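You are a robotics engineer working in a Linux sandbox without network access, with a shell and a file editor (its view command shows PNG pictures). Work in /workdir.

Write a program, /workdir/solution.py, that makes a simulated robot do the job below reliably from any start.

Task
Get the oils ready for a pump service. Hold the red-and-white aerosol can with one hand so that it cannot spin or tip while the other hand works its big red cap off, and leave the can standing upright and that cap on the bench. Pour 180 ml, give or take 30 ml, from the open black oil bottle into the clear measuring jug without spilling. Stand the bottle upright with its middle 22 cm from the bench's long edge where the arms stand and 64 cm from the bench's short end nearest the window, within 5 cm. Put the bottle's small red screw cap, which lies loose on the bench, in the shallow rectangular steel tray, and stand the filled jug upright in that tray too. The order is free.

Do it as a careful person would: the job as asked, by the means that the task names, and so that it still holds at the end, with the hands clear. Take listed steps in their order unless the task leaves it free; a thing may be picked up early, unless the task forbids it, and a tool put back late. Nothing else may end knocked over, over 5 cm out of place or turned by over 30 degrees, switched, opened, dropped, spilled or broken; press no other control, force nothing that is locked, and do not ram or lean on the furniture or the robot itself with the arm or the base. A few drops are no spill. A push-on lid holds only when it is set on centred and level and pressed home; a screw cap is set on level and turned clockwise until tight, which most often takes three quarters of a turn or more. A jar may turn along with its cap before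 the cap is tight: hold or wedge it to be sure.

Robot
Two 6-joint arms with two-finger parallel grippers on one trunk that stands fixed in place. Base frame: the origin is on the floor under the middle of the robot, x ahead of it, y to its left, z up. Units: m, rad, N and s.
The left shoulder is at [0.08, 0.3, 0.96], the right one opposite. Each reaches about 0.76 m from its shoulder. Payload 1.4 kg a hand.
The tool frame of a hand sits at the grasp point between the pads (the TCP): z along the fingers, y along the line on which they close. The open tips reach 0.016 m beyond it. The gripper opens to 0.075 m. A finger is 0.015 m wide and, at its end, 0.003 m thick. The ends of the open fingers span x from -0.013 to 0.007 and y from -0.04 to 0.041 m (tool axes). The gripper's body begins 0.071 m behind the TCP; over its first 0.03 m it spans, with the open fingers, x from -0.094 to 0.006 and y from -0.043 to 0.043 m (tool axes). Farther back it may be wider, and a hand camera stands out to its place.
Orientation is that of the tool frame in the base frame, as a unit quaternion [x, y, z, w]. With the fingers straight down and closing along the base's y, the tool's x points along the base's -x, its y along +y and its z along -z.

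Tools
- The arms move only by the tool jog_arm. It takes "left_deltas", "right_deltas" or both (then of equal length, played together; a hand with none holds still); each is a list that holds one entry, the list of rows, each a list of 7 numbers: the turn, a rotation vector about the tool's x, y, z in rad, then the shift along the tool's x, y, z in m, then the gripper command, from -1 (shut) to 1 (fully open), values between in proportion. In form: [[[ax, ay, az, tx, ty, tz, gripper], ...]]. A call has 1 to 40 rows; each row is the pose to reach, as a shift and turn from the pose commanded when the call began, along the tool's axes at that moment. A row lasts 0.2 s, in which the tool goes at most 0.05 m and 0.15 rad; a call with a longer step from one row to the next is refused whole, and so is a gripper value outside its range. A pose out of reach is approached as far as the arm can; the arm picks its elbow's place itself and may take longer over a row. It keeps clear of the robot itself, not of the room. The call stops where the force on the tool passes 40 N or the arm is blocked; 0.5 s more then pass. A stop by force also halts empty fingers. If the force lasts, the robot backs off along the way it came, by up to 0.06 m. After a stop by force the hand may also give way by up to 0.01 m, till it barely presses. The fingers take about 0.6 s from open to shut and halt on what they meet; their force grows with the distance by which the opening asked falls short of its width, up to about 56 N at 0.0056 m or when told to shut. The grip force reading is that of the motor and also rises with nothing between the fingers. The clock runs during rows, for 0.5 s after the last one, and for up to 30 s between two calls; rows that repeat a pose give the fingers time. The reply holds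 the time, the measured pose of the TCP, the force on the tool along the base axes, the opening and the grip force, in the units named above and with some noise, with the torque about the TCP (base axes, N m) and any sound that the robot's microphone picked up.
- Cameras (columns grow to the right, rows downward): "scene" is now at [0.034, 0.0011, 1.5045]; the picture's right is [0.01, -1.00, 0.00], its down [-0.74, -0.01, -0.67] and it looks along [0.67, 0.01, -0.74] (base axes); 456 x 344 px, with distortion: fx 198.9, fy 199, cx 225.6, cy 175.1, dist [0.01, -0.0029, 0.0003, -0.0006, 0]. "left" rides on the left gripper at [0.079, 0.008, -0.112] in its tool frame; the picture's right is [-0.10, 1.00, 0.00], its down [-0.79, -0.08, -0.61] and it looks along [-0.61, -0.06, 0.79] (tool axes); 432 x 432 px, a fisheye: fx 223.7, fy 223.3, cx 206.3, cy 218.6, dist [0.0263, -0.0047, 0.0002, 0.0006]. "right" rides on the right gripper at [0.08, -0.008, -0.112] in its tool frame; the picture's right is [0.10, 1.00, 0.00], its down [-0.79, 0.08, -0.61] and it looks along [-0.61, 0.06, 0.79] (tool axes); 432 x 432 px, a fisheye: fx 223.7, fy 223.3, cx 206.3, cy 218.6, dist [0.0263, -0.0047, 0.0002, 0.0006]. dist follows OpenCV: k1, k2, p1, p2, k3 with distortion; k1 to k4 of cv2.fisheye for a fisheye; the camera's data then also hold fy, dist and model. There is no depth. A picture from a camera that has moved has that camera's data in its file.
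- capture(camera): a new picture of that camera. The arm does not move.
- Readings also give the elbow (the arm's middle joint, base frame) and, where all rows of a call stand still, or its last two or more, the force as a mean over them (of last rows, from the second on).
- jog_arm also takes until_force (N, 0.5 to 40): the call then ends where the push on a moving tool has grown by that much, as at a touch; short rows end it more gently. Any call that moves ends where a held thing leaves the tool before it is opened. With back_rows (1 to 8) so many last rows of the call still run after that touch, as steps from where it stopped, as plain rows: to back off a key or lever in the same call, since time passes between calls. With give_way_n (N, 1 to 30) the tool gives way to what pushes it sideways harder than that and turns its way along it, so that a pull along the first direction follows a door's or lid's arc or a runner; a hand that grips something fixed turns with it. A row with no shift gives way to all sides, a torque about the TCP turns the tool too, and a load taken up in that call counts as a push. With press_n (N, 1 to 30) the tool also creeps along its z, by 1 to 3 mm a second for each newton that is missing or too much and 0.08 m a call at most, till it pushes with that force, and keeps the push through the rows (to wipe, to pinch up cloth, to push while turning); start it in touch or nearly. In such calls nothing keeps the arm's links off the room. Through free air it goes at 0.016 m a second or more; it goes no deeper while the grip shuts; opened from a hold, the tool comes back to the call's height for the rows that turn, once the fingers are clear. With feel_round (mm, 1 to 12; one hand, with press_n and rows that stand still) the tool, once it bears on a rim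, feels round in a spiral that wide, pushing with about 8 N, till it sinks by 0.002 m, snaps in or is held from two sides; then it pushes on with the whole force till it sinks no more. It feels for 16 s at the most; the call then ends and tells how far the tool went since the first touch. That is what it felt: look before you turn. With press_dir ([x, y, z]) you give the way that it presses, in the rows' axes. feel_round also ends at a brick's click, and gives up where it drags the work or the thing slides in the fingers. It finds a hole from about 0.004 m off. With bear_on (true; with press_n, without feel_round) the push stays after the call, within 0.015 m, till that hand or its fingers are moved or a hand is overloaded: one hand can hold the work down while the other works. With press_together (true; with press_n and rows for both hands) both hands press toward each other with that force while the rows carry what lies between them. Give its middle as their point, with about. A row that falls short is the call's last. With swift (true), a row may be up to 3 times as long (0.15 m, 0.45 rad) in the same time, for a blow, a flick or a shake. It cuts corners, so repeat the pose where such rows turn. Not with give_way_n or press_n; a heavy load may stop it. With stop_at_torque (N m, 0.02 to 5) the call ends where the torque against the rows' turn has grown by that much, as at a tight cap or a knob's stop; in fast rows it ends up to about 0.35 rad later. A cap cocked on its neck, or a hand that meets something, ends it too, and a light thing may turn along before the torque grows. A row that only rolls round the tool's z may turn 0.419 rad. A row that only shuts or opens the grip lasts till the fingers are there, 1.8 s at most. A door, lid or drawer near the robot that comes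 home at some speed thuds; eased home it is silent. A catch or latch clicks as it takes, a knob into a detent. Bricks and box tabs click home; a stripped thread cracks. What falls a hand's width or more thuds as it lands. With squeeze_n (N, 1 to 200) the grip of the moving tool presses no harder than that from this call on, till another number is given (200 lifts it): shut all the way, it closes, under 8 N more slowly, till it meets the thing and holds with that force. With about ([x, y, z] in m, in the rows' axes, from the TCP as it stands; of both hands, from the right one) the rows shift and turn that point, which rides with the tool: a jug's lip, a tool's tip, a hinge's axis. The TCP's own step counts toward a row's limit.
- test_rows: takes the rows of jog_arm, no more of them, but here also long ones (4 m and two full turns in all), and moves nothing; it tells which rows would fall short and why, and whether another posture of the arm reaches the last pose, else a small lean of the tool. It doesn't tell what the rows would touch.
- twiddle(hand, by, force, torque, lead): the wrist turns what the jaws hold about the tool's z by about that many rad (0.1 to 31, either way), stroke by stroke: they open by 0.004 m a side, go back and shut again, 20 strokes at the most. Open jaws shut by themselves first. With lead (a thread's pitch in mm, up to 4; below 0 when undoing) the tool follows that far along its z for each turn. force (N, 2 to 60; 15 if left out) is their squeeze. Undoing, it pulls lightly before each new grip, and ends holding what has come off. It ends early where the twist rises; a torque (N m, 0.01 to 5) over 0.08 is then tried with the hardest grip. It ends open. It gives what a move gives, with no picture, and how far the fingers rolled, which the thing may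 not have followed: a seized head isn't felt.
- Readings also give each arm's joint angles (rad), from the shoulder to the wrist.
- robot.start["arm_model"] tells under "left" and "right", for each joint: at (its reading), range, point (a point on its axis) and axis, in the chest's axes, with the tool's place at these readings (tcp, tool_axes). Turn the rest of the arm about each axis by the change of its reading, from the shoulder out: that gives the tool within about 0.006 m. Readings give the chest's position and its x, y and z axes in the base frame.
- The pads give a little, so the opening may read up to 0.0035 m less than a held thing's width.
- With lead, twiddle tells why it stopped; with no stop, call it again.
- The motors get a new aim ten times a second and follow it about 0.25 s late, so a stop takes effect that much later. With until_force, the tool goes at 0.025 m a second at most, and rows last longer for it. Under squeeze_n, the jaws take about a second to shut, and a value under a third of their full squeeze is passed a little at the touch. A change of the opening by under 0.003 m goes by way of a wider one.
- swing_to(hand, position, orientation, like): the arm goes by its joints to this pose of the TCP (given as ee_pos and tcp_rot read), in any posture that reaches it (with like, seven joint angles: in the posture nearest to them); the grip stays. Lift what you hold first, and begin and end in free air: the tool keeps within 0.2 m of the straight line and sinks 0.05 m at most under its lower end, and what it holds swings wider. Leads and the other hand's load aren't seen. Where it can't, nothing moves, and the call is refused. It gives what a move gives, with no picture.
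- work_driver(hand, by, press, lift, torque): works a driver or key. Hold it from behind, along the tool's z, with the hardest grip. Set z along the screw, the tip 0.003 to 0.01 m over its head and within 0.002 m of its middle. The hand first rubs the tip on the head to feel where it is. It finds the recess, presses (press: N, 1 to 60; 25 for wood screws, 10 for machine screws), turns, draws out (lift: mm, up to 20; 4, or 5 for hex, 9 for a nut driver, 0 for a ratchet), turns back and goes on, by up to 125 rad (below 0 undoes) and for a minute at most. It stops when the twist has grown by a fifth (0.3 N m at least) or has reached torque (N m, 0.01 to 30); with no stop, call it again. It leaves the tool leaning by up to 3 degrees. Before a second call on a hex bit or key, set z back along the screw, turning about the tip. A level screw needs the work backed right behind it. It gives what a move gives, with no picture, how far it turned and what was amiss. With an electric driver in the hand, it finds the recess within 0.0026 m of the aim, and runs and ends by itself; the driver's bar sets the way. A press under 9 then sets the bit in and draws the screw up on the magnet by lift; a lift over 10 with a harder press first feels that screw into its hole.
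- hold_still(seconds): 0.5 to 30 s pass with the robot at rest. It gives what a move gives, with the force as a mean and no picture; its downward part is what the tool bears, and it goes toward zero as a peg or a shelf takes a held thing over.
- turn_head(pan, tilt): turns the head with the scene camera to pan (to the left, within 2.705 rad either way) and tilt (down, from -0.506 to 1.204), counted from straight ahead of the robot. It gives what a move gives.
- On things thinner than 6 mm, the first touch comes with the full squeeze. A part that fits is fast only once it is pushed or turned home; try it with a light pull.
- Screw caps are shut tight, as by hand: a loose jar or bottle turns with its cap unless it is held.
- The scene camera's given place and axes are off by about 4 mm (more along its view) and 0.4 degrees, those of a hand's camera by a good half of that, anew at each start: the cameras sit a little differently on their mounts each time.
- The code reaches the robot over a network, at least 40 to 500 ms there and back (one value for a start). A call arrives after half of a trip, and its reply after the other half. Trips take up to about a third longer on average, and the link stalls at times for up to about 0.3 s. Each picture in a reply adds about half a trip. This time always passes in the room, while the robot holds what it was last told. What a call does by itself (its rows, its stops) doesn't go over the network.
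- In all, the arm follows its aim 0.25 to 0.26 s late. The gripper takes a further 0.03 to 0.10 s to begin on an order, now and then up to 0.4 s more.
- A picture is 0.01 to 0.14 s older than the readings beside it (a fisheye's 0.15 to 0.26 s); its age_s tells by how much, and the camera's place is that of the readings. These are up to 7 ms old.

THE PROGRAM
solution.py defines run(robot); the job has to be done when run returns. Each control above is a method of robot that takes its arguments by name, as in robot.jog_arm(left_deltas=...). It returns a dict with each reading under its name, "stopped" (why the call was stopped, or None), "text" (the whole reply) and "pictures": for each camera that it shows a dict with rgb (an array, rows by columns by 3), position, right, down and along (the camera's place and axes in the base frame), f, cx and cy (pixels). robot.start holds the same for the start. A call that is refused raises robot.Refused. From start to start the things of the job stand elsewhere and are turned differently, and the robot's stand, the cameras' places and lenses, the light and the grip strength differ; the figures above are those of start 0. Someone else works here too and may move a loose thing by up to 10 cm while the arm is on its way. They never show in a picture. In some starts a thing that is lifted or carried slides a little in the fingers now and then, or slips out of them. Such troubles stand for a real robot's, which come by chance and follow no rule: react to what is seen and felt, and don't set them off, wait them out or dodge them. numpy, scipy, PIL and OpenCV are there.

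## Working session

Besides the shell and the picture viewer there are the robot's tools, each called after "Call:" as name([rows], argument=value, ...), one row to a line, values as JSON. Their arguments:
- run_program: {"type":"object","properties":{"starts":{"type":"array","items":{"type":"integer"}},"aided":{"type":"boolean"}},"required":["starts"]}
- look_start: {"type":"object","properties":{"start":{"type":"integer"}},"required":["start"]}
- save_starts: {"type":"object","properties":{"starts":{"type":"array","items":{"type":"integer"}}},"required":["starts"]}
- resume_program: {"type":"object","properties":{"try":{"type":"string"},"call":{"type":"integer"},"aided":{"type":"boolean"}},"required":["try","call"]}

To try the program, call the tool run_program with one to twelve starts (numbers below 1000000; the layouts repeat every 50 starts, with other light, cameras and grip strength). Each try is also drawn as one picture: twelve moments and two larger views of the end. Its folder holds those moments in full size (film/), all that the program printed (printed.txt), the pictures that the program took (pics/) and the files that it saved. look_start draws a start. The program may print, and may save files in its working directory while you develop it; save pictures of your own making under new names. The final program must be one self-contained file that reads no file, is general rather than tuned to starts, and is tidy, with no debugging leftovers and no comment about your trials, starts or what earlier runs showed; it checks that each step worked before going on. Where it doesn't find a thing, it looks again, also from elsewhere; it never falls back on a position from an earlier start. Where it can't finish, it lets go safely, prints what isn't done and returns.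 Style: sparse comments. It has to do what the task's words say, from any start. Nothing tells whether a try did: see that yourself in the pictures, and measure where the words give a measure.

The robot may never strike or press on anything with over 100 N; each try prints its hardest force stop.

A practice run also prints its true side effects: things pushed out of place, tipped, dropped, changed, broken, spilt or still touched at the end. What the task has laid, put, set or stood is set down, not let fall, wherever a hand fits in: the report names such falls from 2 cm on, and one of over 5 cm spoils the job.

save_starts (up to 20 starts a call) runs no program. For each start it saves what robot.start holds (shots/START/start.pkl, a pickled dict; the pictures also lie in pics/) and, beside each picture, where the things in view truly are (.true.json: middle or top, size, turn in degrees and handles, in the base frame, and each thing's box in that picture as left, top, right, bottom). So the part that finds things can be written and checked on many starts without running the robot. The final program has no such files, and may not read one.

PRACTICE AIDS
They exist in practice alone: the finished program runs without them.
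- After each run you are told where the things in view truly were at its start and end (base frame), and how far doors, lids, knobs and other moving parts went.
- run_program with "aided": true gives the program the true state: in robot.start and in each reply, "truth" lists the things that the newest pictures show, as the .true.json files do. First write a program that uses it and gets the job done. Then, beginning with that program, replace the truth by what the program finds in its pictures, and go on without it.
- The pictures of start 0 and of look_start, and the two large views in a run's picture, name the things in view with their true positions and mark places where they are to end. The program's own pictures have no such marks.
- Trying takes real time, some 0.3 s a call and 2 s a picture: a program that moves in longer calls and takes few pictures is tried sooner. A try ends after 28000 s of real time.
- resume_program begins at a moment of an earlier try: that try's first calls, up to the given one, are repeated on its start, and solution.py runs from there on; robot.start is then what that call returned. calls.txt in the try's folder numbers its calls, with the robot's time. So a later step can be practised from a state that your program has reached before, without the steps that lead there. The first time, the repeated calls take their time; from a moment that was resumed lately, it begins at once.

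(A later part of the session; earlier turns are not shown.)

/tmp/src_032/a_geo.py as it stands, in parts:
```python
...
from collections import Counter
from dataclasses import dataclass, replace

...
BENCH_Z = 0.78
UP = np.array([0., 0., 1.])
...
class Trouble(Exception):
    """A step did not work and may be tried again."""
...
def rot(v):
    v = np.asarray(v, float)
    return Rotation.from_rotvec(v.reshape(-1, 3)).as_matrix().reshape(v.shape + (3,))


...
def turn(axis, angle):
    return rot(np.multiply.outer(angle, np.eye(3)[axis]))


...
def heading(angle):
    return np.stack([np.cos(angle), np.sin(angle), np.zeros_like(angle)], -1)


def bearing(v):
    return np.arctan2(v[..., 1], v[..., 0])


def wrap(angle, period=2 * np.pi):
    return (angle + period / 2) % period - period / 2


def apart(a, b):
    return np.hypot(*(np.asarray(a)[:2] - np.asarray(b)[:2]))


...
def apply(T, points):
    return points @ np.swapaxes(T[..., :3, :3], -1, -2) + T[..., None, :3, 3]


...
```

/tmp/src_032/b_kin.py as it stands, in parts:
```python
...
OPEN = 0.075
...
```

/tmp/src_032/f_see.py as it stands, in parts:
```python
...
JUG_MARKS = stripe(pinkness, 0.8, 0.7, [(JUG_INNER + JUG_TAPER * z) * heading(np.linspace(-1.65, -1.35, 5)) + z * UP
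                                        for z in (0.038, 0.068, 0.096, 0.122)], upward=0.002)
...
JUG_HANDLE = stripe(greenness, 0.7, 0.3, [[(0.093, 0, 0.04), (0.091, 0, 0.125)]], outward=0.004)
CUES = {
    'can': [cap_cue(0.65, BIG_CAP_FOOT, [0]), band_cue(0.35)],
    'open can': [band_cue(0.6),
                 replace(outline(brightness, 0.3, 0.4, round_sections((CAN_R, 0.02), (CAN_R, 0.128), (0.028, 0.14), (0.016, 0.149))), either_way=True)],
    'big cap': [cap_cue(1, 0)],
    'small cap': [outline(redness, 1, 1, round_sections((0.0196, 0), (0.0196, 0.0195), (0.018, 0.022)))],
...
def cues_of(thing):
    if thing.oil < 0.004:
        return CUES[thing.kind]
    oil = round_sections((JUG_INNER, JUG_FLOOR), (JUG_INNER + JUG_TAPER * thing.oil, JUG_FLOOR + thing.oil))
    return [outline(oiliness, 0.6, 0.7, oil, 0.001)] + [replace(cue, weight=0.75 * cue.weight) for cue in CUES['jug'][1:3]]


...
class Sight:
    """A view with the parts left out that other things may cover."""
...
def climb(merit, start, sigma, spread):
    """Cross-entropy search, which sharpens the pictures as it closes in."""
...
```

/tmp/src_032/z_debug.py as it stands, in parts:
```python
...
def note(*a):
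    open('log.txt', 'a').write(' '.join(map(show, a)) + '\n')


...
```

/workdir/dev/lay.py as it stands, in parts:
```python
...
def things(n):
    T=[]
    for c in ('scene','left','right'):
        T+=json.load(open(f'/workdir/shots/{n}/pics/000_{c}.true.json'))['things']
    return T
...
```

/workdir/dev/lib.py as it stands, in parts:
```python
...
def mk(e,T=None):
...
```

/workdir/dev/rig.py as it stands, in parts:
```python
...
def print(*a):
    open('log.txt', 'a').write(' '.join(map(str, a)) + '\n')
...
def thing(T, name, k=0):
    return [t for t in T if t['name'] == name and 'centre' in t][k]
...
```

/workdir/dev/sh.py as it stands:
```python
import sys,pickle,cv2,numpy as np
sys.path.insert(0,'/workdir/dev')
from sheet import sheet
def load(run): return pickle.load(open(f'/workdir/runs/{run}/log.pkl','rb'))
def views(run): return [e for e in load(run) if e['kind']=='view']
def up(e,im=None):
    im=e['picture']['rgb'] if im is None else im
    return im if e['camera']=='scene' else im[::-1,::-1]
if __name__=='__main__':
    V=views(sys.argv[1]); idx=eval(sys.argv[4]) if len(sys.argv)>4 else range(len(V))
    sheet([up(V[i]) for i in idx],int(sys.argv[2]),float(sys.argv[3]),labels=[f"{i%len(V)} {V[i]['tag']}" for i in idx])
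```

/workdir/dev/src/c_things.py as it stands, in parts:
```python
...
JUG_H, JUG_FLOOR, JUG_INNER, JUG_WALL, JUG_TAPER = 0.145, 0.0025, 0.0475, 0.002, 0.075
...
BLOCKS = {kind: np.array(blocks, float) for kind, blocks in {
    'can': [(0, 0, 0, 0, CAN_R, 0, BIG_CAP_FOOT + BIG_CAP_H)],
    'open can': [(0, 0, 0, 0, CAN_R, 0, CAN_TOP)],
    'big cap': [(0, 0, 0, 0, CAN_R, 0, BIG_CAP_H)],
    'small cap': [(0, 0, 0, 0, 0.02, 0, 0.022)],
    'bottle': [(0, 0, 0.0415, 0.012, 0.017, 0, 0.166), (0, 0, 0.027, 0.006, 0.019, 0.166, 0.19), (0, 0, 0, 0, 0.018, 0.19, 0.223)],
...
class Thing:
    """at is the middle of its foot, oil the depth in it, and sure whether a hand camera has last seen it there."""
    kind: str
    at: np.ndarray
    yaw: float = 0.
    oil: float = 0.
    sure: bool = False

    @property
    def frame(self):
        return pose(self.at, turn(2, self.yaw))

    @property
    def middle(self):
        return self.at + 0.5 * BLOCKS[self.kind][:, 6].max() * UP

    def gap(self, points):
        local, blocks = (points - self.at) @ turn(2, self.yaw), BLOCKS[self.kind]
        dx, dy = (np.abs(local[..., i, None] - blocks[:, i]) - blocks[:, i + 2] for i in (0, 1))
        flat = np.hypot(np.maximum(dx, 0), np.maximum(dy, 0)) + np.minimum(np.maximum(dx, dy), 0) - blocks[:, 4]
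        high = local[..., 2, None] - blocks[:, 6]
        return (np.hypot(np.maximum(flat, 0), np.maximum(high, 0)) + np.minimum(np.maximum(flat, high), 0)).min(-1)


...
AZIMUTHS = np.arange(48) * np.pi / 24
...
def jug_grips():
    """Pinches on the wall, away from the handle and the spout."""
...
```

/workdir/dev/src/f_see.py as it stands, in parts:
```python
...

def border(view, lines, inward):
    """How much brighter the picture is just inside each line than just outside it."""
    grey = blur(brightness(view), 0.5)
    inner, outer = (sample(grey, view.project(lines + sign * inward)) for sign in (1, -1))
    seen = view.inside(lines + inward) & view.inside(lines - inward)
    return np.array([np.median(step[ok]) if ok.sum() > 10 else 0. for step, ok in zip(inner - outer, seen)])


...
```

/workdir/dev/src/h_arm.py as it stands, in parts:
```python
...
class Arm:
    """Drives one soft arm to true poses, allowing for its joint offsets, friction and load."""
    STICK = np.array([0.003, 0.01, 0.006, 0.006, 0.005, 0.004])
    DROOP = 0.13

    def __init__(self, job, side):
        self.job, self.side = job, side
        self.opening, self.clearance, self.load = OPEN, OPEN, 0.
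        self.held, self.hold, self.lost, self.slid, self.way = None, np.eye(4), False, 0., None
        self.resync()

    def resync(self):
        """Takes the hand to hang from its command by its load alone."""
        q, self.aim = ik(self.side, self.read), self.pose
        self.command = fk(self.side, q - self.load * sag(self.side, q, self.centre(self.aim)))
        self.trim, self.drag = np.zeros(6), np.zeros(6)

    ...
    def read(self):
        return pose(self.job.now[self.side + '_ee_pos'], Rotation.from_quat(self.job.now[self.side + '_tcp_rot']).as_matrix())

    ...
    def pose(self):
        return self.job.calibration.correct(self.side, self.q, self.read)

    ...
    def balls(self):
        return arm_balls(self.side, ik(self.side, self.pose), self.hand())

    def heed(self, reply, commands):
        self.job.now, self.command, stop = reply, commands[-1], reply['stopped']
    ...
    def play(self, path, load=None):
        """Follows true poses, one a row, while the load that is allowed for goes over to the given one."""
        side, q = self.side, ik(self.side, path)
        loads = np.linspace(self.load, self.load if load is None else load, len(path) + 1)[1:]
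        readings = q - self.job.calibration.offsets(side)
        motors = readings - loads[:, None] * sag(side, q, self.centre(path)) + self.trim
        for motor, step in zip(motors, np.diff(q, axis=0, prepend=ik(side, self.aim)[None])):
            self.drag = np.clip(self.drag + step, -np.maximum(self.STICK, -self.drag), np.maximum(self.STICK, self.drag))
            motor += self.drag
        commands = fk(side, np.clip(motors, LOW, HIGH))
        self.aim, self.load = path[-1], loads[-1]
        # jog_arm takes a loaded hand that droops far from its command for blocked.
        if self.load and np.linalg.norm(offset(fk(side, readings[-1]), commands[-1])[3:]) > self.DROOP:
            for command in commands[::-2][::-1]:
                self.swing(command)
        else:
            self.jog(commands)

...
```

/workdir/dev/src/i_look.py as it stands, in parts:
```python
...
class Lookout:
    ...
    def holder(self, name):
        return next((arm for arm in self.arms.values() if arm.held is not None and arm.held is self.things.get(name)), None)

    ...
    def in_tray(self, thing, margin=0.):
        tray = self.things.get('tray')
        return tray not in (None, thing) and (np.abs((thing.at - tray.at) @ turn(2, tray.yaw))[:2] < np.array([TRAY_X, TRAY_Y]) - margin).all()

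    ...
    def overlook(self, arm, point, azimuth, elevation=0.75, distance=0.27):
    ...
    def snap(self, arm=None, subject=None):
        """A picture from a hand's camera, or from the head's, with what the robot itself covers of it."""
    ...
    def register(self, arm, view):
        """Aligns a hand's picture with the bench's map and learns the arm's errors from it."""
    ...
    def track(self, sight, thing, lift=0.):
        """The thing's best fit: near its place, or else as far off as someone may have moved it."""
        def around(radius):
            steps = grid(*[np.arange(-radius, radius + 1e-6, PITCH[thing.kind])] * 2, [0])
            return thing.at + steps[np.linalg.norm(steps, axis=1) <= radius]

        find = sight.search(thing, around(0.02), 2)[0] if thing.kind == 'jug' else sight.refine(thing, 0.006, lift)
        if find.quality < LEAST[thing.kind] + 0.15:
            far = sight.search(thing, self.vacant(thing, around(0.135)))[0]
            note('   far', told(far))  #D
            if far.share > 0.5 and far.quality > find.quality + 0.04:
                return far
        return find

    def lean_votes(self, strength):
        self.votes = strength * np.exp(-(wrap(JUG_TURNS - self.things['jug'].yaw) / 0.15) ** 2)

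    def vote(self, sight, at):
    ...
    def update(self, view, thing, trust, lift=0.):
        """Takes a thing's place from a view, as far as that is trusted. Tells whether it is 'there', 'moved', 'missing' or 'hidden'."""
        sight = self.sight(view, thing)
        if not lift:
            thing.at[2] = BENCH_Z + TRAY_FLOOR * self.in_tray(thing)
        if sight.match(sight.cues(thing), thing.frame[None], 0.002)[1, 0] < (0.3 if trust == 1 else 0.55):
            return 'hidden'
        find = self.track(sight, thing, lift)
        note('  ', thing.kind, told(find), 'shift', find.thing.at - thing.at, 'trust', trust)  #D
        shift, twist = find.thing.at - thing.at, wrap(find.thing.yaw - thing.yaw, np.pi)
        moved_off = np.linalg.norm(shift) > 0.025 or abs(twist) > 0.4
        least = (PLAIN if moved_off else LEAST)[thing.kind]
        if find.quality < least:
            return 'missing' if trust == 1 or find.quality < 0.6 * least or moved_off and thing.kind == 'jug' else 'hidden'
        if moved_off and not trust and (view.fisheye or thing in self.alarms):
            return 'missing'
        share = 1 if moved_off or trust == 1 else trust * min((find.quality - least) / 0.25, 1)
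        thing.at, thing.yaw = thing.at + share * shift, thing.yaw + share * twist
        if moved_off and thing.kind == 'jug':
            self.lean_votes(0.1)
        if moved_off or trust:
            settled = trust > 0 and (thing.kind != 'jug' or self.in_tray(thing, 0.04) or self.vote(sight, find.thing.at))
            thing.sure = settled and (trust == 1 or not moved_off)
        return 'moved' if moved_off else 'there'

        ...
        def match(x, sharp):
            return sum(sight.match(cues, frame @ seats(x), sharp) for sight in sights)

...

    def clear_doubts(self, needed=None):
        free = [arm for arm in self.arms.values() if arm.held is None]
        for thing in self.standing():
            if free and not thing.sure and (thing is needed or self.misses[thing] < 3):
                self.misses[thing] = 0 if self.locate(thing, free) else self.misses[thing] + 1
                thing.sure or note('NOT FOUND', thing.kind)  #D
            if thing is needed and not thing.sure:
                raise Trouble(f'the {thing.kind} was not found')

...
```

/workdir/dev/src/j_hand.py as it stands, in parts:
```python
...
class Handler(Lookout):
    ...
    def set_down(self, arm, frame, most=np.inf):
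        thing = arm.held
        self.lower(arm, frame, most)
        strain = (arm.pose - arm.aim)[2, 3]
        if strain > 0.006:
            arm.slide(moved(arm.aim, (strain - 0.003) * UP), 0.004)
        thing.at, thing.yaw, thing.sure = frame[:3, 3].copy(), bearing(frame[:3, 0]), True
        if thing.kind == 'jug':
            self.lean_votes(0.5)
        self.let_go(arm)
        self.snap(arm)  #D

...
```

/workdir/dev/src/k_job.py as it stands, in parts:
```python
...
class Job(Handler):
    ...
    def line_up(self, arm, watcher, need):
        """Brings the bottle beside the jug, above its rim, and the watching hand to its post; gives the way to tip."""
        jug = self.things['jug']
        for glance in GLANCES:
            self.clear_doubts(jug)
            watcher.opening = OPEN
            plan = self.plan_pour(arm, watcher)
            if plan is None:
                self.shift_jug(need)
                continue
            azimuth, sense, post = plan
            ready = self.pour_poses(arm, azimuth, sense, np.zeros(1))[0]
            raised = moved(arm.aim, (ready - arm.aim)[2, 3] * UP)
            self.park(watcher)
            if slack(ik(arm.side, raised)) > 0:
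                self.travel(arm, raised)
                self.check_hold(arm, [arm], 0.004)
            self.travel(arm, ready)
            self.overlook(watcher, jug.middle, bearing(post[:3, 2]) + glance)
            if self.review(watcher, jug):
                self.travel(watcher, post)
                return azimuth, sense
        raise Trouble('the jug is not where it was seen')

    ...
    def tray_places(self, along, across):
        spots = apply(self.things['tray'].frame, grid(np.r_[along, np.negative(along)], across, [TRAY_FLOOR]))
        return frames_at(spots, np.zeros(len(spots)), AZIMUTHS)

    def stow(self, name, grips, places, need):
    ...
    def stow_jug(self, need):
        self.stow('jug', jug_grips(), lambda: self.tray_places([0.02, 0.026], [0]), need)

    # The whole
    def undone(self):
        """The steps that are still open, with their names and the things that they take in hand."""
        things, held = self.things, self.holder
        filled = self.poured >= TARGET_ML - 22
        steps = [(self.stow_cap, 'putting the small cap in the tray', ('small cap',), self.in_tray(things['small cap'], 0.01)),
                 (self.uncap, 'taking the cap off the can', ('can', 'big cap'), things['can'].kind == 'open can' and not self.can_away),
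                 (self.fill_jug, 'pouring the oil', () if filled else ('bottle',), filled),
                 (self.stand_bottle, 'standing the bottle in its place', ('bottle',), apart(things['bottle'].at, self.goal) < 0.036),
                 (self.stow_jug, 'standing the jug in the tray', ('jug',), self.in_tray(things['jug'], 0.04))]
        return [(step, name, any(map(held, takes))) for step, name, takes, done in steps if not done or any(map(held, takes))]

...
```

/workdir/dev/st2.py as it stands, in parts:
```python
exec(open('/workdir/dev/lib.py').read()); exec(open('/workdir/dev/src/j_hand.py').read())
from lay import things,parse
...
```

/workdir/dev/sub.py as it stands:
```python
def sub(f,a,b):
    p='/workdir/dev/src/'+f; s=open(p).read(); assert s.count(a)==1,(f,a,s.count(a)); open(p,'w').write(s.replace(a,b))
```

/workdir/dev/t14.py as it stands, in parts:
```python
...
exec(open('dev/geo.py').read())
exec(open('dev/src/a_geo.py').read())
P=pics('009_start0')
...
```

```bash
cd /workdir; export OMP_NUM_THREADS=1 OPENBLAS_NUM_THREADS=1; python dev/ov.py 033_start22 3 0.9 "[103,105,109,113,117,121]" things; awk '/== stow_jug/{f++} f>=2' runs/033_start22/log.txt | grep -E 'jug|view.*(confirm|lower|reseat)|lower|TROUBLE' | cut -c1-190 | tail -42
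```

```text
   jug 0.47/0.97<9 -2 1 -1d> shift [0.3 -0.5 0.0] trust 1
grip jug 0.04 (left 108)
   jug 0.55/0.97<9 -2 1 -1d> shift [-0.6 -0.1 0.0] trust 1
grip jug 0.04 (left 108)
view 137 left reach.confirm
   jug 0.22/0.66<8 -4 1 -1d> shift [-0.6 -1.2 0.0] trust 1
   jug 0.47/0.99<9 -3 1 -1d> shift [0.8 -0.3 0.0] trust 1
grip jug 0.04 (left 108)
   jug 0.50/1.00<9 -2 1 -1d> shift [-0.5 1.1 0.0] trust 1
grip jug 0.04 (left 108)
view 141 left reach.confirm
   jug 0.24/0.65<9 -2 1 -1d> shift [-0.2 -0.6 0.0] trust 1
view 142 left reach.confirm
   jug 0.43/0.74<10 -5 1 -1d> shift [0.9 -2.5 0.0] trust 1
closed jug 0.0056
view 143 left lift.reseat (jug [-8.6 -1.8 0.7] tilt 2)
spot jug [-2.1 -0.1 2.2 -26.3 28.2] 0.64/1.19 [611.4 610.9 468.2]
place jug 0.01703 [460.4 342.1 782.0]
view 144 left hover.reseat (jug [-7.9 -2.9 -2.7] tilt 1)
spot jug [-2.5 0.6 -2.0 -16.3 -13.8] 0.49/1.19 [455.0 423.6 347.5]
view 145 left hover.review (jug [-9.2 -4.2 -1.7] tilt 1)
view 146 scene hover.review (jug [-9.2 -4.2 -1.7] tilt 1)
view 147 left stow.place (jug [-9.2 -4.2 -1.7] tilt 1)
   ~ l lower.slide 891.3 [496.4 299.9 923.8] e [0.8 -0.6 -5.6 -0.0 0.6 -0.1] F (0.5 -0.6 -1.1) w 0.0054  
   ~ l lower.slide 892.9 [502.9 301.3 914.9] e [-5.7 -2.1 -11.6 -1.1 2.1 -0.4] F (1 -0.4 0.6) w 0.0045  
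   ~ l lower.wait 894.3 [502.9 300.8 914.3] e [-5.7 -1.5 -11.1 -1.0 2.1 -0.3] F (-0.4 0.4 3.8) w 0.0044  
view 148 left set_down.lower (jug [-8.3 -1.3 -7.0] tilt 2)
   ~ l lower.slide 898.1 [496.8 299.3 952.5] e [0.5 0.0 -1.2 0.1 0.3 -0.3] F (0 0.4 -5.9) w 0.0044  
TROUBLE the jug did not come to stand (attempt stow_jug stow place set_down lower)
== stow_jug
place jug 0.01703 [460.4 342.1 782.0]
view 149 left hover.reseat (jug [-8.4 -3.6 -8.4] tilt 1)
spot jug [-4.2 -0.3 -7.0 -5.8 -16.7] 0.50/1.19 [445.1 429.1 404.8]
view 150 left hover.review (jug [-10.5 -6.3 -1.8] tilt 1)
view 151 scene hover.review (jug [-10.5 -6.3 -1.8] tilt 1)
view 152 left stow.place (jug [-10.5 -6.3 -1.8] tilt 1)
   ~ l lower.slide 913.2 [487.0 300.1 927.3] e [0.8 -0.6 -2.1 -0.0 0.1 -0.1] F (-2.4 -0.2 -0.9) w 0.0044  
   ~ l lower.slide 914.8 [488.7 299.6 915.2] e [-0.9 -0.0 -5.0 -0.2 0.3 -0.0] F (-2.4 0.5 0.8) w 0.0044  
   ~ l lower.wait 916.2 [488.8 300.1 914.5] e [-1.0 -0.6 -4.3 -0.2 0.3 0.1] F (-0.4 -2.7 5.4) w 0.0044  
view 153 left set_down.lower (jug [-11.1 -6.2 -0.8] tilt 1)
   jug 0.42/0.97<11 5 1 9d> shift [2.9 -0.7 0.0] trust 1
   jug 0.64/0.98<10 3 1 9d> shift [-0.1 -1.8 0.0] trust 0.5
```

View /workdir/v/a.png

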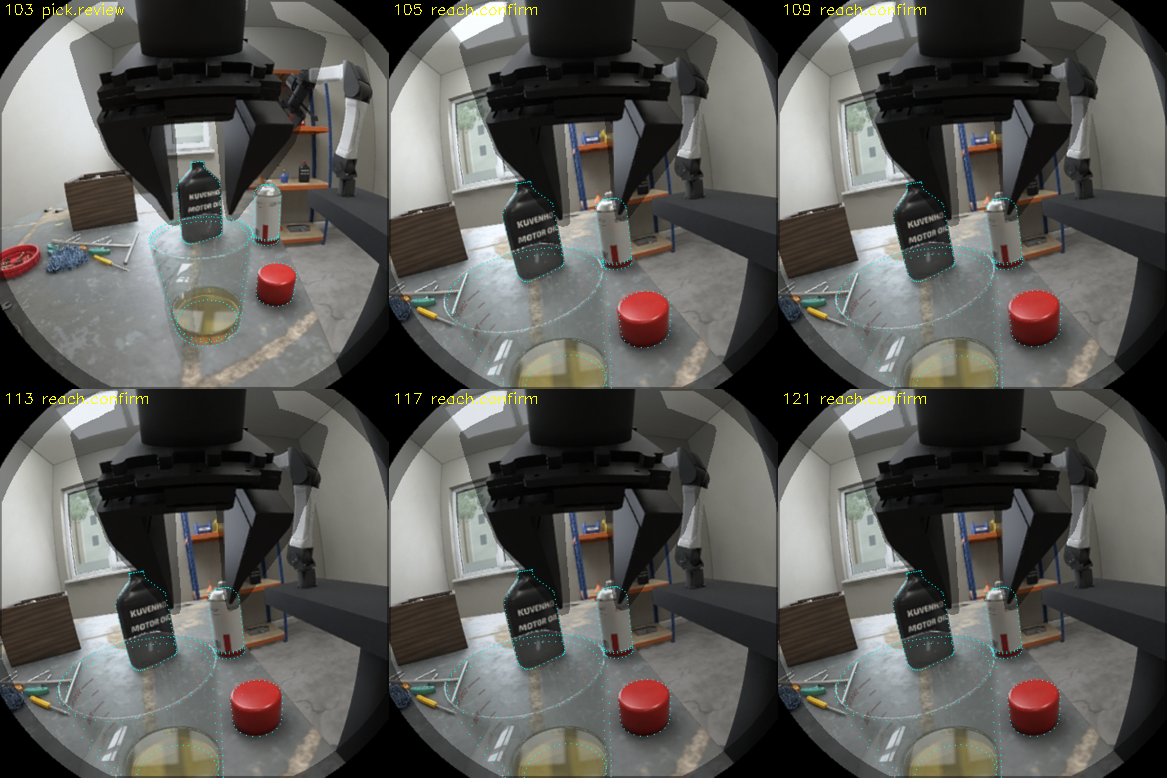

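```bash
cd /workdir; cat dev/lean.py; cat dev/lib.py; grep -v '   ~' runs/033_start32/log.txt | awk '/== stow_jug/{f++} f>=1' | grep -E '^view|TROUBLE|closed|^==|overlook' | cut -c1-100 | head -60; grep -h STOP runs/033_start28/log.txt | head -2 | cut -c1-200
```

```text
exec(open('/workdir/dev/lib.py').read())
def frames(x,yaw):
    lean=np.c_[x[:,2:],0*x[:,0]]; a=np.linalg.norm(lean,axis=1)
    return pose(np.c_[x[:,:2],BENCH_Z+.049*np.sin(a)],rot(lean)@turn(2,yaw))
for run in sys.argv[1:]:
    V=views(run); seen=False; n=0
    for i,e in enumerate(V):
        if e['arms']['left']['held']=='jug': seen=True; continue
        if not seen or e['camera']!='left' or e['tag'] not in('seen.review','pick.review'): continue
        kind,at,yaw,oil=e['things']['jug']; jug=Thing('jug',at,yaw,oil); v=mk(e); s=Sight(v,v.covers)
        if s.match(s.cues(jug),jug.frame[None],.002)[1,0]<.7: continue
        n+=1
        if n>8: break
        up=s.search(jug,at+grid(*[np.arange(-.04,.041,.004)]*2,[0]),1)[0]
        out=[]
        for cues in (s.cues(jug),[replace(s.cues(jug)[0],weight=.3)]+CUES['jug'][1:3]+CUES['jug'][4:]):
            def merit(x,sharp): return s.match(cues,frames(x,yaw),sharp)[0]
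            x0=climb(merit,[*up.thing.at[:2],0,0],[.004,.004,0,0],.004)
            starts=[[*up.thing.at[:2],.27*np.cos(a),.27*np.sin(a)] for a in np.arange(0,6.2,np.pi/3)]
            fits=np.array([climb(merit,st,[.008,.008,.08,.08],.005) for st in starts]); m=merit(fits,.001); x=fits[m.argmax()]
            F=frames(x[None],yaw)[0]; t=e['truth']['jug']
            out.append('up %.2f free %.2f lean %2.0f dir %4.0f err %s'%(merit(x0[None],.001)[0],m.max(),np.degrees(np.linalg.norm(x[2:])),np.degrees(bearing(F[:3,2])),np.round(1e3*(apply(F,.0725*UP[None])[0]-t[:3]))))
        print(run,i,'tilt',t[4],*out,sep=' | ',flush=True)
import sys,glob,time,os; sys.path.insert(0,'/workdir/dev')
from sh import *
for f in sorted(glob.glob('/workdir/dev/src/[a-i]_*.py')): exec(compile(open(f).read(),f,'exec'))
np.set_printoptions(precision=1,suppress=True,linewidth=200)
def note(*a): pass
def mk(e,T=None):
    v=View(e['picture']); v.T=e['T'] if T is None else T; solids=[]; v.covers=[]
    for s,a in e['arms'].items():
        if s==e['camera']:
            tool=pose(e['now'][s+'_ee_pos'],Rotation.from_quat(e['now'][s+'_tcp_rot']).as_matrix())
            solids+=[apply(v.T@np.linalg.inv(v.read)@tool,part) for part in hand_solids(a['width'])]
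        else: v.covers+=arm_solids(s,a['q'],a['width'])
    v.free=v.without(solids)
    return v
def rq(now,side):
    raw,m=now[side+'_joint angles'],-1 if side=='left' else 1
    return np.array([m*raw[0],raw[1],raw[3],raw[4],m*(raw[5]-np.pi/2),m*raw[6]])

def sight(v,at,others=()):
    d=np.linalg.norm(at+.05*UP-v.eye)
    return Sight(v,[c for c in v.covers+[apply(t.frame,skin(t.kind)) for t in others] if np.linalg.norm(c.mean(0)-v.eye)<d])
def survey(V):
    v=mk(V[3]); v.rgb=np.mean([V[i]['picture']['rgb'] for i in (1,2,3)],0).astype('f4'); return v
RUNS=sorted(p.split('/')[-1] for p in glob.glob('/workdir/runs/01[02]_*'))
def err(f,t):
    per={'jug':2*np.pi,'bottle':np.pi,'tray':np.pi}.get(f.thing.kind)
    return '%.2f/%.2f [%4.0f%4.0f%s]'%(f.quality,f.share,*(1e3*(f.thing.at[:2]-t[:2])),'%4.0f°'%np.degrees(wrap(f.thing.yaw-t[3],per)) if per else '')
def crop(v,p,half,size=400,marks=(),gain=1):
    z=(p-v.eye)/np.linalg.norm(p-v.eye); x=np.cross(z,UP); x/=np.linalg.norm(x); y=np.cross(z,x)
    g=np.linspace(-half,half,size); im=np.clip(gain*sample(v.rgb,v.project(p+g[None,:,None]*x+g[:,None,None]*y),cv2.INTER_CUBIC),0,255).astype('u1')
    for cues,T,col in marks:
        e=np.linalg.inv(T)@np.r_[v.eye,1]
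        for c in cues:
            k=np.ones(len(c.points),bool) if c.faces is None else np.not_equal(*((f*(e[:3]-c.points)).sum(1)>0 for f in c.faces))
            r=apply(T,c.points[k])-v.eye; r=r/(r@z)[:,None]*np.linalg.norm(p-v.eye)
            for a,b in zip(r@x,r@y): cv2.circle(im,(int(round((a+half)/2/half*(size-1))),int(round((b+half)/2/half*(size-1)))),1,col,-1)
    return im
== stow_jug
overlook 0 0.27 0.95
view 120 left seen.review
overlook -0.004241 0.32 0.65
view 121 left pick.review
view 122 scene pick.review
view 123 left reach.confirm
view 124 left reach.confirm
closed jug 0.0064
view 125 left lift.reseat (jug [3.0 -1.3 -2.7] tilt 1)
TROUBLE the left arm was stopped: stopped in row 11 (left hand): the held thing left the tool; the c
== stow_jug
overlook 0 0.27 0.95
view 126 left seen.review
overlook 0 0.32 0.65
view 127 left seen.review
overlook -0.7 0.27 0.65
view 128 left seen.review
overlook 0.06121 0.32 0.65
view 129 left pick.review
view 130 scene pick.review
view 131 left reach.confirm
view 132 left reach.confirm
TROUBLE the hand met something at the jug (attempt stow_jug stow pick reach)
== stow_jug
overlook 0 0.27 0.95
view 133 left seen.review
overlook -0.004241 0.32 0.65
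view 134 left pick.review
view 135 scene pick.review
view 136 left reach.confirm
view 137 left reach.confirm
TROUBLE the hand met something at the jug (attempt stow_jug stow pick reach)
== stow_jug
overlook 0 0.27 0.95
view 138 left seen.review
overlook -0.004241 0.32 0.65
view 139 left pick.review
view 140 scene pick.review
view 141 left reach.confirm
view 142 left reach.confirm
closed jug 0
TROUBLE the fingers missed the jug (attempt stow_jug stow pick lift)
== stow_jug
overlook 0 0.27 0.95
view 143 left seen.review
overlook -0.004241 0.32 0.65
view 144 left pick.review
view 145 scene pick.review
view 146 left reach.confirm
view 147 left reach.confirm
TROUBLE the hand met something at the jug (attempt stow_jug stow pick reach)
== stow_jug
overlook 0 0.27 0.95
view 148 left seen.review
overlook -0.004241 0.32 0.65
view 149 left pick.review
view 150 scene pick.review
view 151 left reach.confirm
view 152 left reach.confirm
STOP stopped in row 19 (right hand): the arm was blocked; the commanded pose is now the measured one clock: 547.0
STOP stopped in row 14 (right hand): the arm was blocked; the commanded pose is now the measured one clock: 552.4
```

```bash
cd /workdir; export OMP_NUM_THREADS=1 OPENBLAS_NUM_THREADS=1; cat > dev/lean2.py <<'EOF'
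exec(open('/workdir/dev/lib.py').read())
def frames(x,yaw):
    lean=np.c_[x[:,2:],0*x[:,0]]; a=np.linalg.norm(lean,axis=1)
    return pose(np.c_[x[:,:2],BENCH_Z+.049*np.sin(a)],rot(lean)@turn(2,yaw))
V=views(sys.argv[1])
for ids in eval(sys.argv[2]):
    S=[]
    for i in ids:
        e=V[i]; v=mk(e); S.append(Sight(v,v.covers))
    kind,at,yaw,oil=e['things']['jug']; jug=Thing('jug',at,yaw,oil); out=[]
    c=cues_of(jug)
    for cues in ([replace(c[0],weight=.3)]+CUES['jug'][1:3]+CUES['jug'][4:], [replace(c[0],weight=.3)]+CUES['jug'][1:3]+CUES['jug'][4:]+[replace(JUG_MARKS,weight=.15),replace(JUG_HANDLE,weight=.1)]):
        def merit(x,sharp): return sum(s.match(cues,frames(x,yaw),sharp)[0] for s in S)/len(S)
        t0=time.process_time()
        x0=climb(merit,[*at[:2],0,0],[.008,.008,0,0],.005)
        starts=[[*at[:2],.27*np.cos(a),.27*np.sin(a)] for a in np.arange(0,6.2,np.pi/3)]
        fits=np.array([climb(merit,st,[.008,.008,.08,.08],.005) for st in starts]); m=merit(fits,.001); x=fits[m.argmax()]
        F=frames(x[None],yaw)[0]; t=e['truth']['jug']
        out.append('up %.2f free %.2f lean %2.0f dir %4.0f err %s %.1fs'%(merit(x0[None],.001)[0],m.max(),np.degrees(np.linalg.norm(x[2:])),np.degrees(bearing(F[:3,2])),np.round(1e3*(apply(F,.0725*UP[None])[0]-t[:3])),time.process_time()-t0))
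    print(ids,'tilt',t[4],'yaw err %.0f'%np.degrees(wrap(yaw-t[3])),*out,sep=' | ',flush=True)
EOF
python dev/lean2.py 033_start32 "[[126],[128],[126,128],[126,127,128],[129],[131],[132],[128,129,131],[133,134],[136],[137]]"; python dev/ov.py 033_start32 3 0.8 "[126,127,128,129,131,132]" things
```

```text
[126] | tilt | 16.0 | yaw err -19 | up 0.23 free 0.28 lean 12 dir  -89 err [ 8.  1. -4.] 0.9s | up 0.33 free 0.35 lean  3 dir  -84 err [ 15.   6. -10.] 1.1s
[128] | tilt | 16.0 | yaw err -15 | up 0.23 free 0.34 lean 16 dir -102 err [ 2. -1. -2.] 1.2s | up 0.33 free 0.42 lean 17 dir -102 err [ 2.  0. -1.] 1.0s
[126, 128] | tilt | 16.0 | yaw err -15 | up 0.21 free 0.30 lean 15 dir  -97 err [ 5.  0. -2.] 2.8s | up 0.31 free 0.38 lean 16 dir  -97 err [ 4.  1. -2.] 2.3s
[126, 127, 128] | tilt | 16.0 | yaw err -15 | up 0.20 free 0.30 lean 16 dir  -98 err [ 4. -0. -2.] 4.1s | up 0.26 free 0.36 lean 16 dir  -99 err [ 4. -0. -2.] 3.1s
[129] | tilt | 16.0 | yaw err -11 | up 0.26 free 0.31 lean 17 dir -103 err [ 5.  1. -2.] 1.2s | up 0.26 free 0.40 lean 16 dir -103 err [ 5.  0. -2.] 0.7s
[131] | tilt | 16.0 | yaw err -11 | up 0.13 free 0.13 lean 17 dir  -20 err [27.  9. -1.] 0.9s | up 0.16 free 0.25 lean  6 dir  -48 err [17. 10. -8.] 0.7s
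[132] | tilt | 16.0 | yaw err -15 | up 0.15 free 0.22 lean 17 dir  -99 err [ 3.  1. -1.] 1.0s | up 0.19 free 0.27 lean  6 dir -120 err [ 9. 10. -8.] 0.7s
[128, 129, 131] | tilt | 16.0 | yaw err -11 | up 0.16 free 0.23 lean 16 dir  -99 err [ 3.  0. -2.] 3.0s | up 0.21 free 0.27 lean 10 dir  -70 err [12.  3. -5.] 2.5s
[133, 134] | tilt | 16.0 | yaw err -15 | up 0.20 free 0.28 lean 15 dir -100 err [ 5. -1. -2.] 1.5s | up 0.25 free 0.33 lean 16 dir  -98 err [ 5. -1. -2.] 1.3s
[136] | tilt | 16.0 | yaw err -15 | up 0.12 free 0.16 lean 17 dir  -19 err [26.  8. -1.] 0.8s | up 0.17 free 0.26 lean  8 dir  -45 err [19.  9. -7.] 0.7s
[137] | tilt | 16.0 | yaw err -15 | up 0.13 free 0.19 lean 13 dir -110 err [ 0.  0. -3.] 1.0s | up 0.20 free 0.26 lean 10 dir -135 err [12. 10. -5.] 1.1s
```

View /workdir/v/a.png

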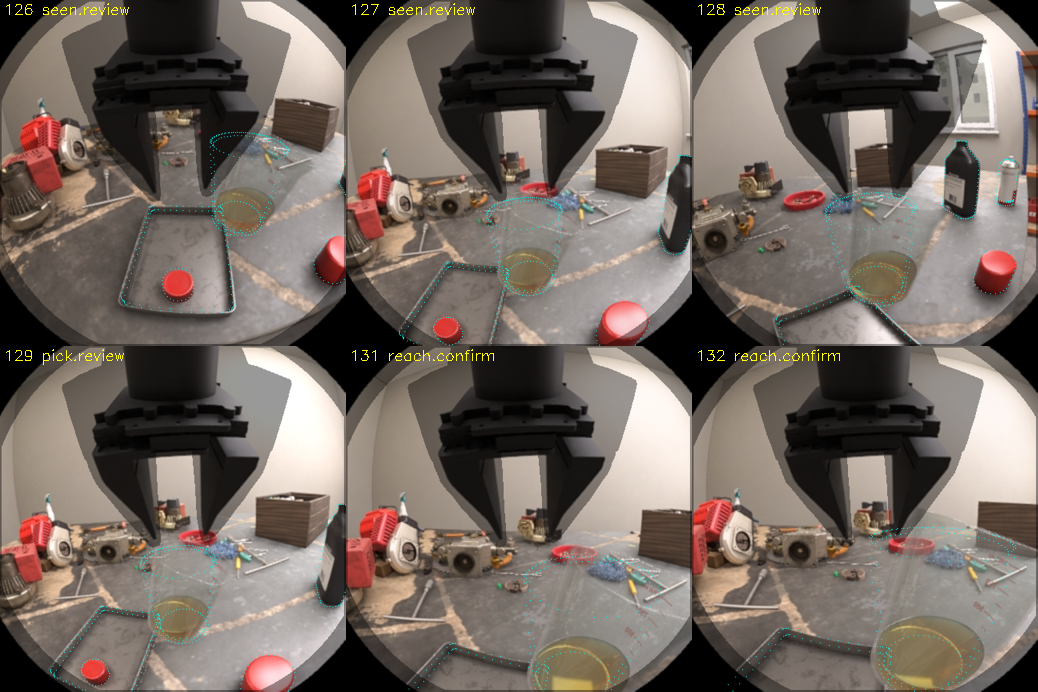

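```bash
cd /workdir; cp -r dev/src /tmp/src_033; cat > /tmp/e1.py <<'EOF'
import sys; sys.path.insert(0,'dev')
from sub import sub
sub('a_geo.py','from dataclasses import dataclass, replace','from dataclasses import dataclass, field, replace')
sub('c_things.py','''    sure: bool = False

    @property
    def frame(self):
        return pose(self.at, turn(2, self.yaw))
''','''    sure: bool = False
    fallen: bool = False
    lean: np.ndarray = field(default_factory=lambda: np.zeros(3))

    @property
    def frame(self):
        return pose(self.at, rot(self.lean) @ turn(2, self.yaw))
''')
sub('c_things.py','(points - self.at) @ turn(2, self.yaw), BLOCKS','(points - self.at) @ self.frame[:3, :3], BLOCKS')
sub('f_see.py','''def border(view, lines, inward):''','''def leaning(sights, jug):
    """The foot and the lean of a jug that may stand with one side on something; None if it stands flat."""
    cues = [replace(cues_of(jug)[0], weight=0.3)] + CUES['jug'][1:3] + CUES['jug'][4:]

    def stance(x):
        lean = np.c_[x[:, 2:], np.zeros(len(x))]
        return np.c_[x[:, :2], BENCH_Z + (JUG_INNER + JUG_WALL) * np.sin(np.linalg.norm(lean, axis=1))], lean

    def merit(x, sharp):
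        at, lean = stance(x)
        return np.mean([sight.match(cues, pose(at, rot(lean) @ turn(2, jug.yaw)), sharp)[0] for sight in sights], 0)

    flat = climb(merit, [*jug.at[:2], 0, 0], [0.008, 0.008, 0, 0], 0.005)[None]
    fits = np.array([climb(merit, [*jug.at[:2], *lean[:2]], [0.008, 0.008, 0.08, 0.08], 0.005) for lean in 0.27 * heading(AZIMUTHS[::8])])
    best = fits[[merit(fits, 0.001).argmax()]]
    note('lean', best[0], merit(best, 0.001), merit(flat, 0.001))  #D
    if merit(best, 0.001)[0] > merit(flat, 0.001)[0] + 0.035 and np.linalg.norm(best[0, 2:]) > 0.12:
        return [part[0] for part in stance(best)]


def border(view, lines, inward):''')
sub('h_arm.py','''    DROOP = 0.13
''','')
sub('h_arm.py','self.opening, self.clearance, self.load = OPEN, OPEN, 0.','self.opening, self.clearance, self.load, self.droop = OPEN, OPEN, 0., 0.102')
sub('h_arm.py','> self.DROOP:','> self.droop:')
sub('h_arm.py','''            self.resync()
            other =''','''            self.resync()
            self.droop *= 0.8 if self.load and 'blocked' in stop else 1
            other =''')
sub('i_look.py','''                return far
        return find
''','''                return far
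            # A faint fit counts for more where nothing else around fits better.
            if apart(far.thing.at, find.thing.at) < 0.01:
                find.score *= 1.3
        return find
''')
sub('i_look.py','''        sight = self.sight(view, thing)
        if not lift:''','''        if thing.lean.any():
            return 'there'
        sight = self.sight(view, thing)
        if not lift:''')
sub('i_look.py','''    def clear_doubts(self, needed=None):''','''    def examine_jug(self, arm):
        """Looks from several sides whether the jug, which has slipped out of the fingers, leans on something."""
        jug, sights = self.things['jug'], []
        jug.lean, jug.sure = np.zeros(3), False
        self.clear_doubts()
        for azimuth in (0.7, 0, -1.1):
            self.overlook(arm, jug.middle, azimuth, 0.7)
            view = self.snap(arm)
            self.register(arm, view)
            sights.append(self.sight(view, jug))
        if stance := leaning(sights, jug):
            jug.at, jug.lean, jug.sure = *stance, True
        jug.fallen = jug.lean.any()

    def clear_doubts(self, needed=None):''')
sub('j_hand.py','''        thing.at, thing.yaw, thing.sure = frame[:3, 3].copy(), bearing(frame[:3, 0]), True
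        if thing.kind == 'jug':
            self.lean_votes(0.5)''','''        thing.at, thing.yaw, thing.sure = frame[:3, 3].copy(), bearing(frame[:3, 0]), True
        if frame[2, 2] > 0.999:
            thing.lean, thing.fallen = np.zeros(3), False
        if thing.kind == 'jug':
            self.favour_turn(0.5)''')
sub('j_hand.py','''                if thing.kind == 'jug':
                    self.lean_votes(0.1)''','''                thing.lean, thing.fallen = np.zeros(3), True
                if thing.kind == 'jug':
                    self.favour_turn(0.1)''')
sub('i_look.py','def lean_votes(','def favour_turn(')
sub('i_look.py','self.lean_votes(0.1)','self.favour_turn(0.1)')
sub('j_hand.py','''                return arm
        raise Trouble(f'the {thing.kind} is not where''','''                return arm
            grips = replace(grips, merit=grips.merit - 0.003 * (grips.poses[:, :3, 2] @ grips.poses[k, :3, 2] > 0.97))
        raise Trouble(f'the {thing.kind} is not where''')
sub('k_job.py','''        self.stow('jug', jug_grips(), lambda: self.tray_places([0.02, 0.026], [0]), need)
''','''        jug = self.things['jug']
        if jug.fallen and not self.holder('jug'):
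            self.examine_jug(self.arms['left'])
        if self.holder('jug') or not self.jug_stowed():
            self.stow('jug', jug_grips(), lambda: self.tray_places([0.02, 0.026], [0]), need)

    def jug_stowed(self):
        jug = self.things['jug']
        return self.in_tray(jug, 0.04) and not jug.fallen
''')
sub('k_job.py',"('jug',), self.in_tray(things['jug'], 0.04))]","('jug',), self.jug_stowed())]")
EOF
python /tmp/e1.py && grep -n "lean_votes" dev/src/*; dev/build.sh; export OMP_NUM_THREADS=1 OPENBLAS_NUM_THREADS=1; python dev/fake.py "[0,4,14,36]" a q 2>&1 | tail -8; grep -n "left the tool" runs/033_start32/calls.txt | head -3; grep -c . runs/033_start32/calls.txt
```

```text
0 ok+y tleN21 jug57 can21 cUFbjU 23s
4 ok+y+r can89 jug57 cUFbcj 12s
14 ok can21 tleN21 jug57 cUFbj 9s
36 ok+y(0.62) jug57 can21 cUFbjU 13s
526
```

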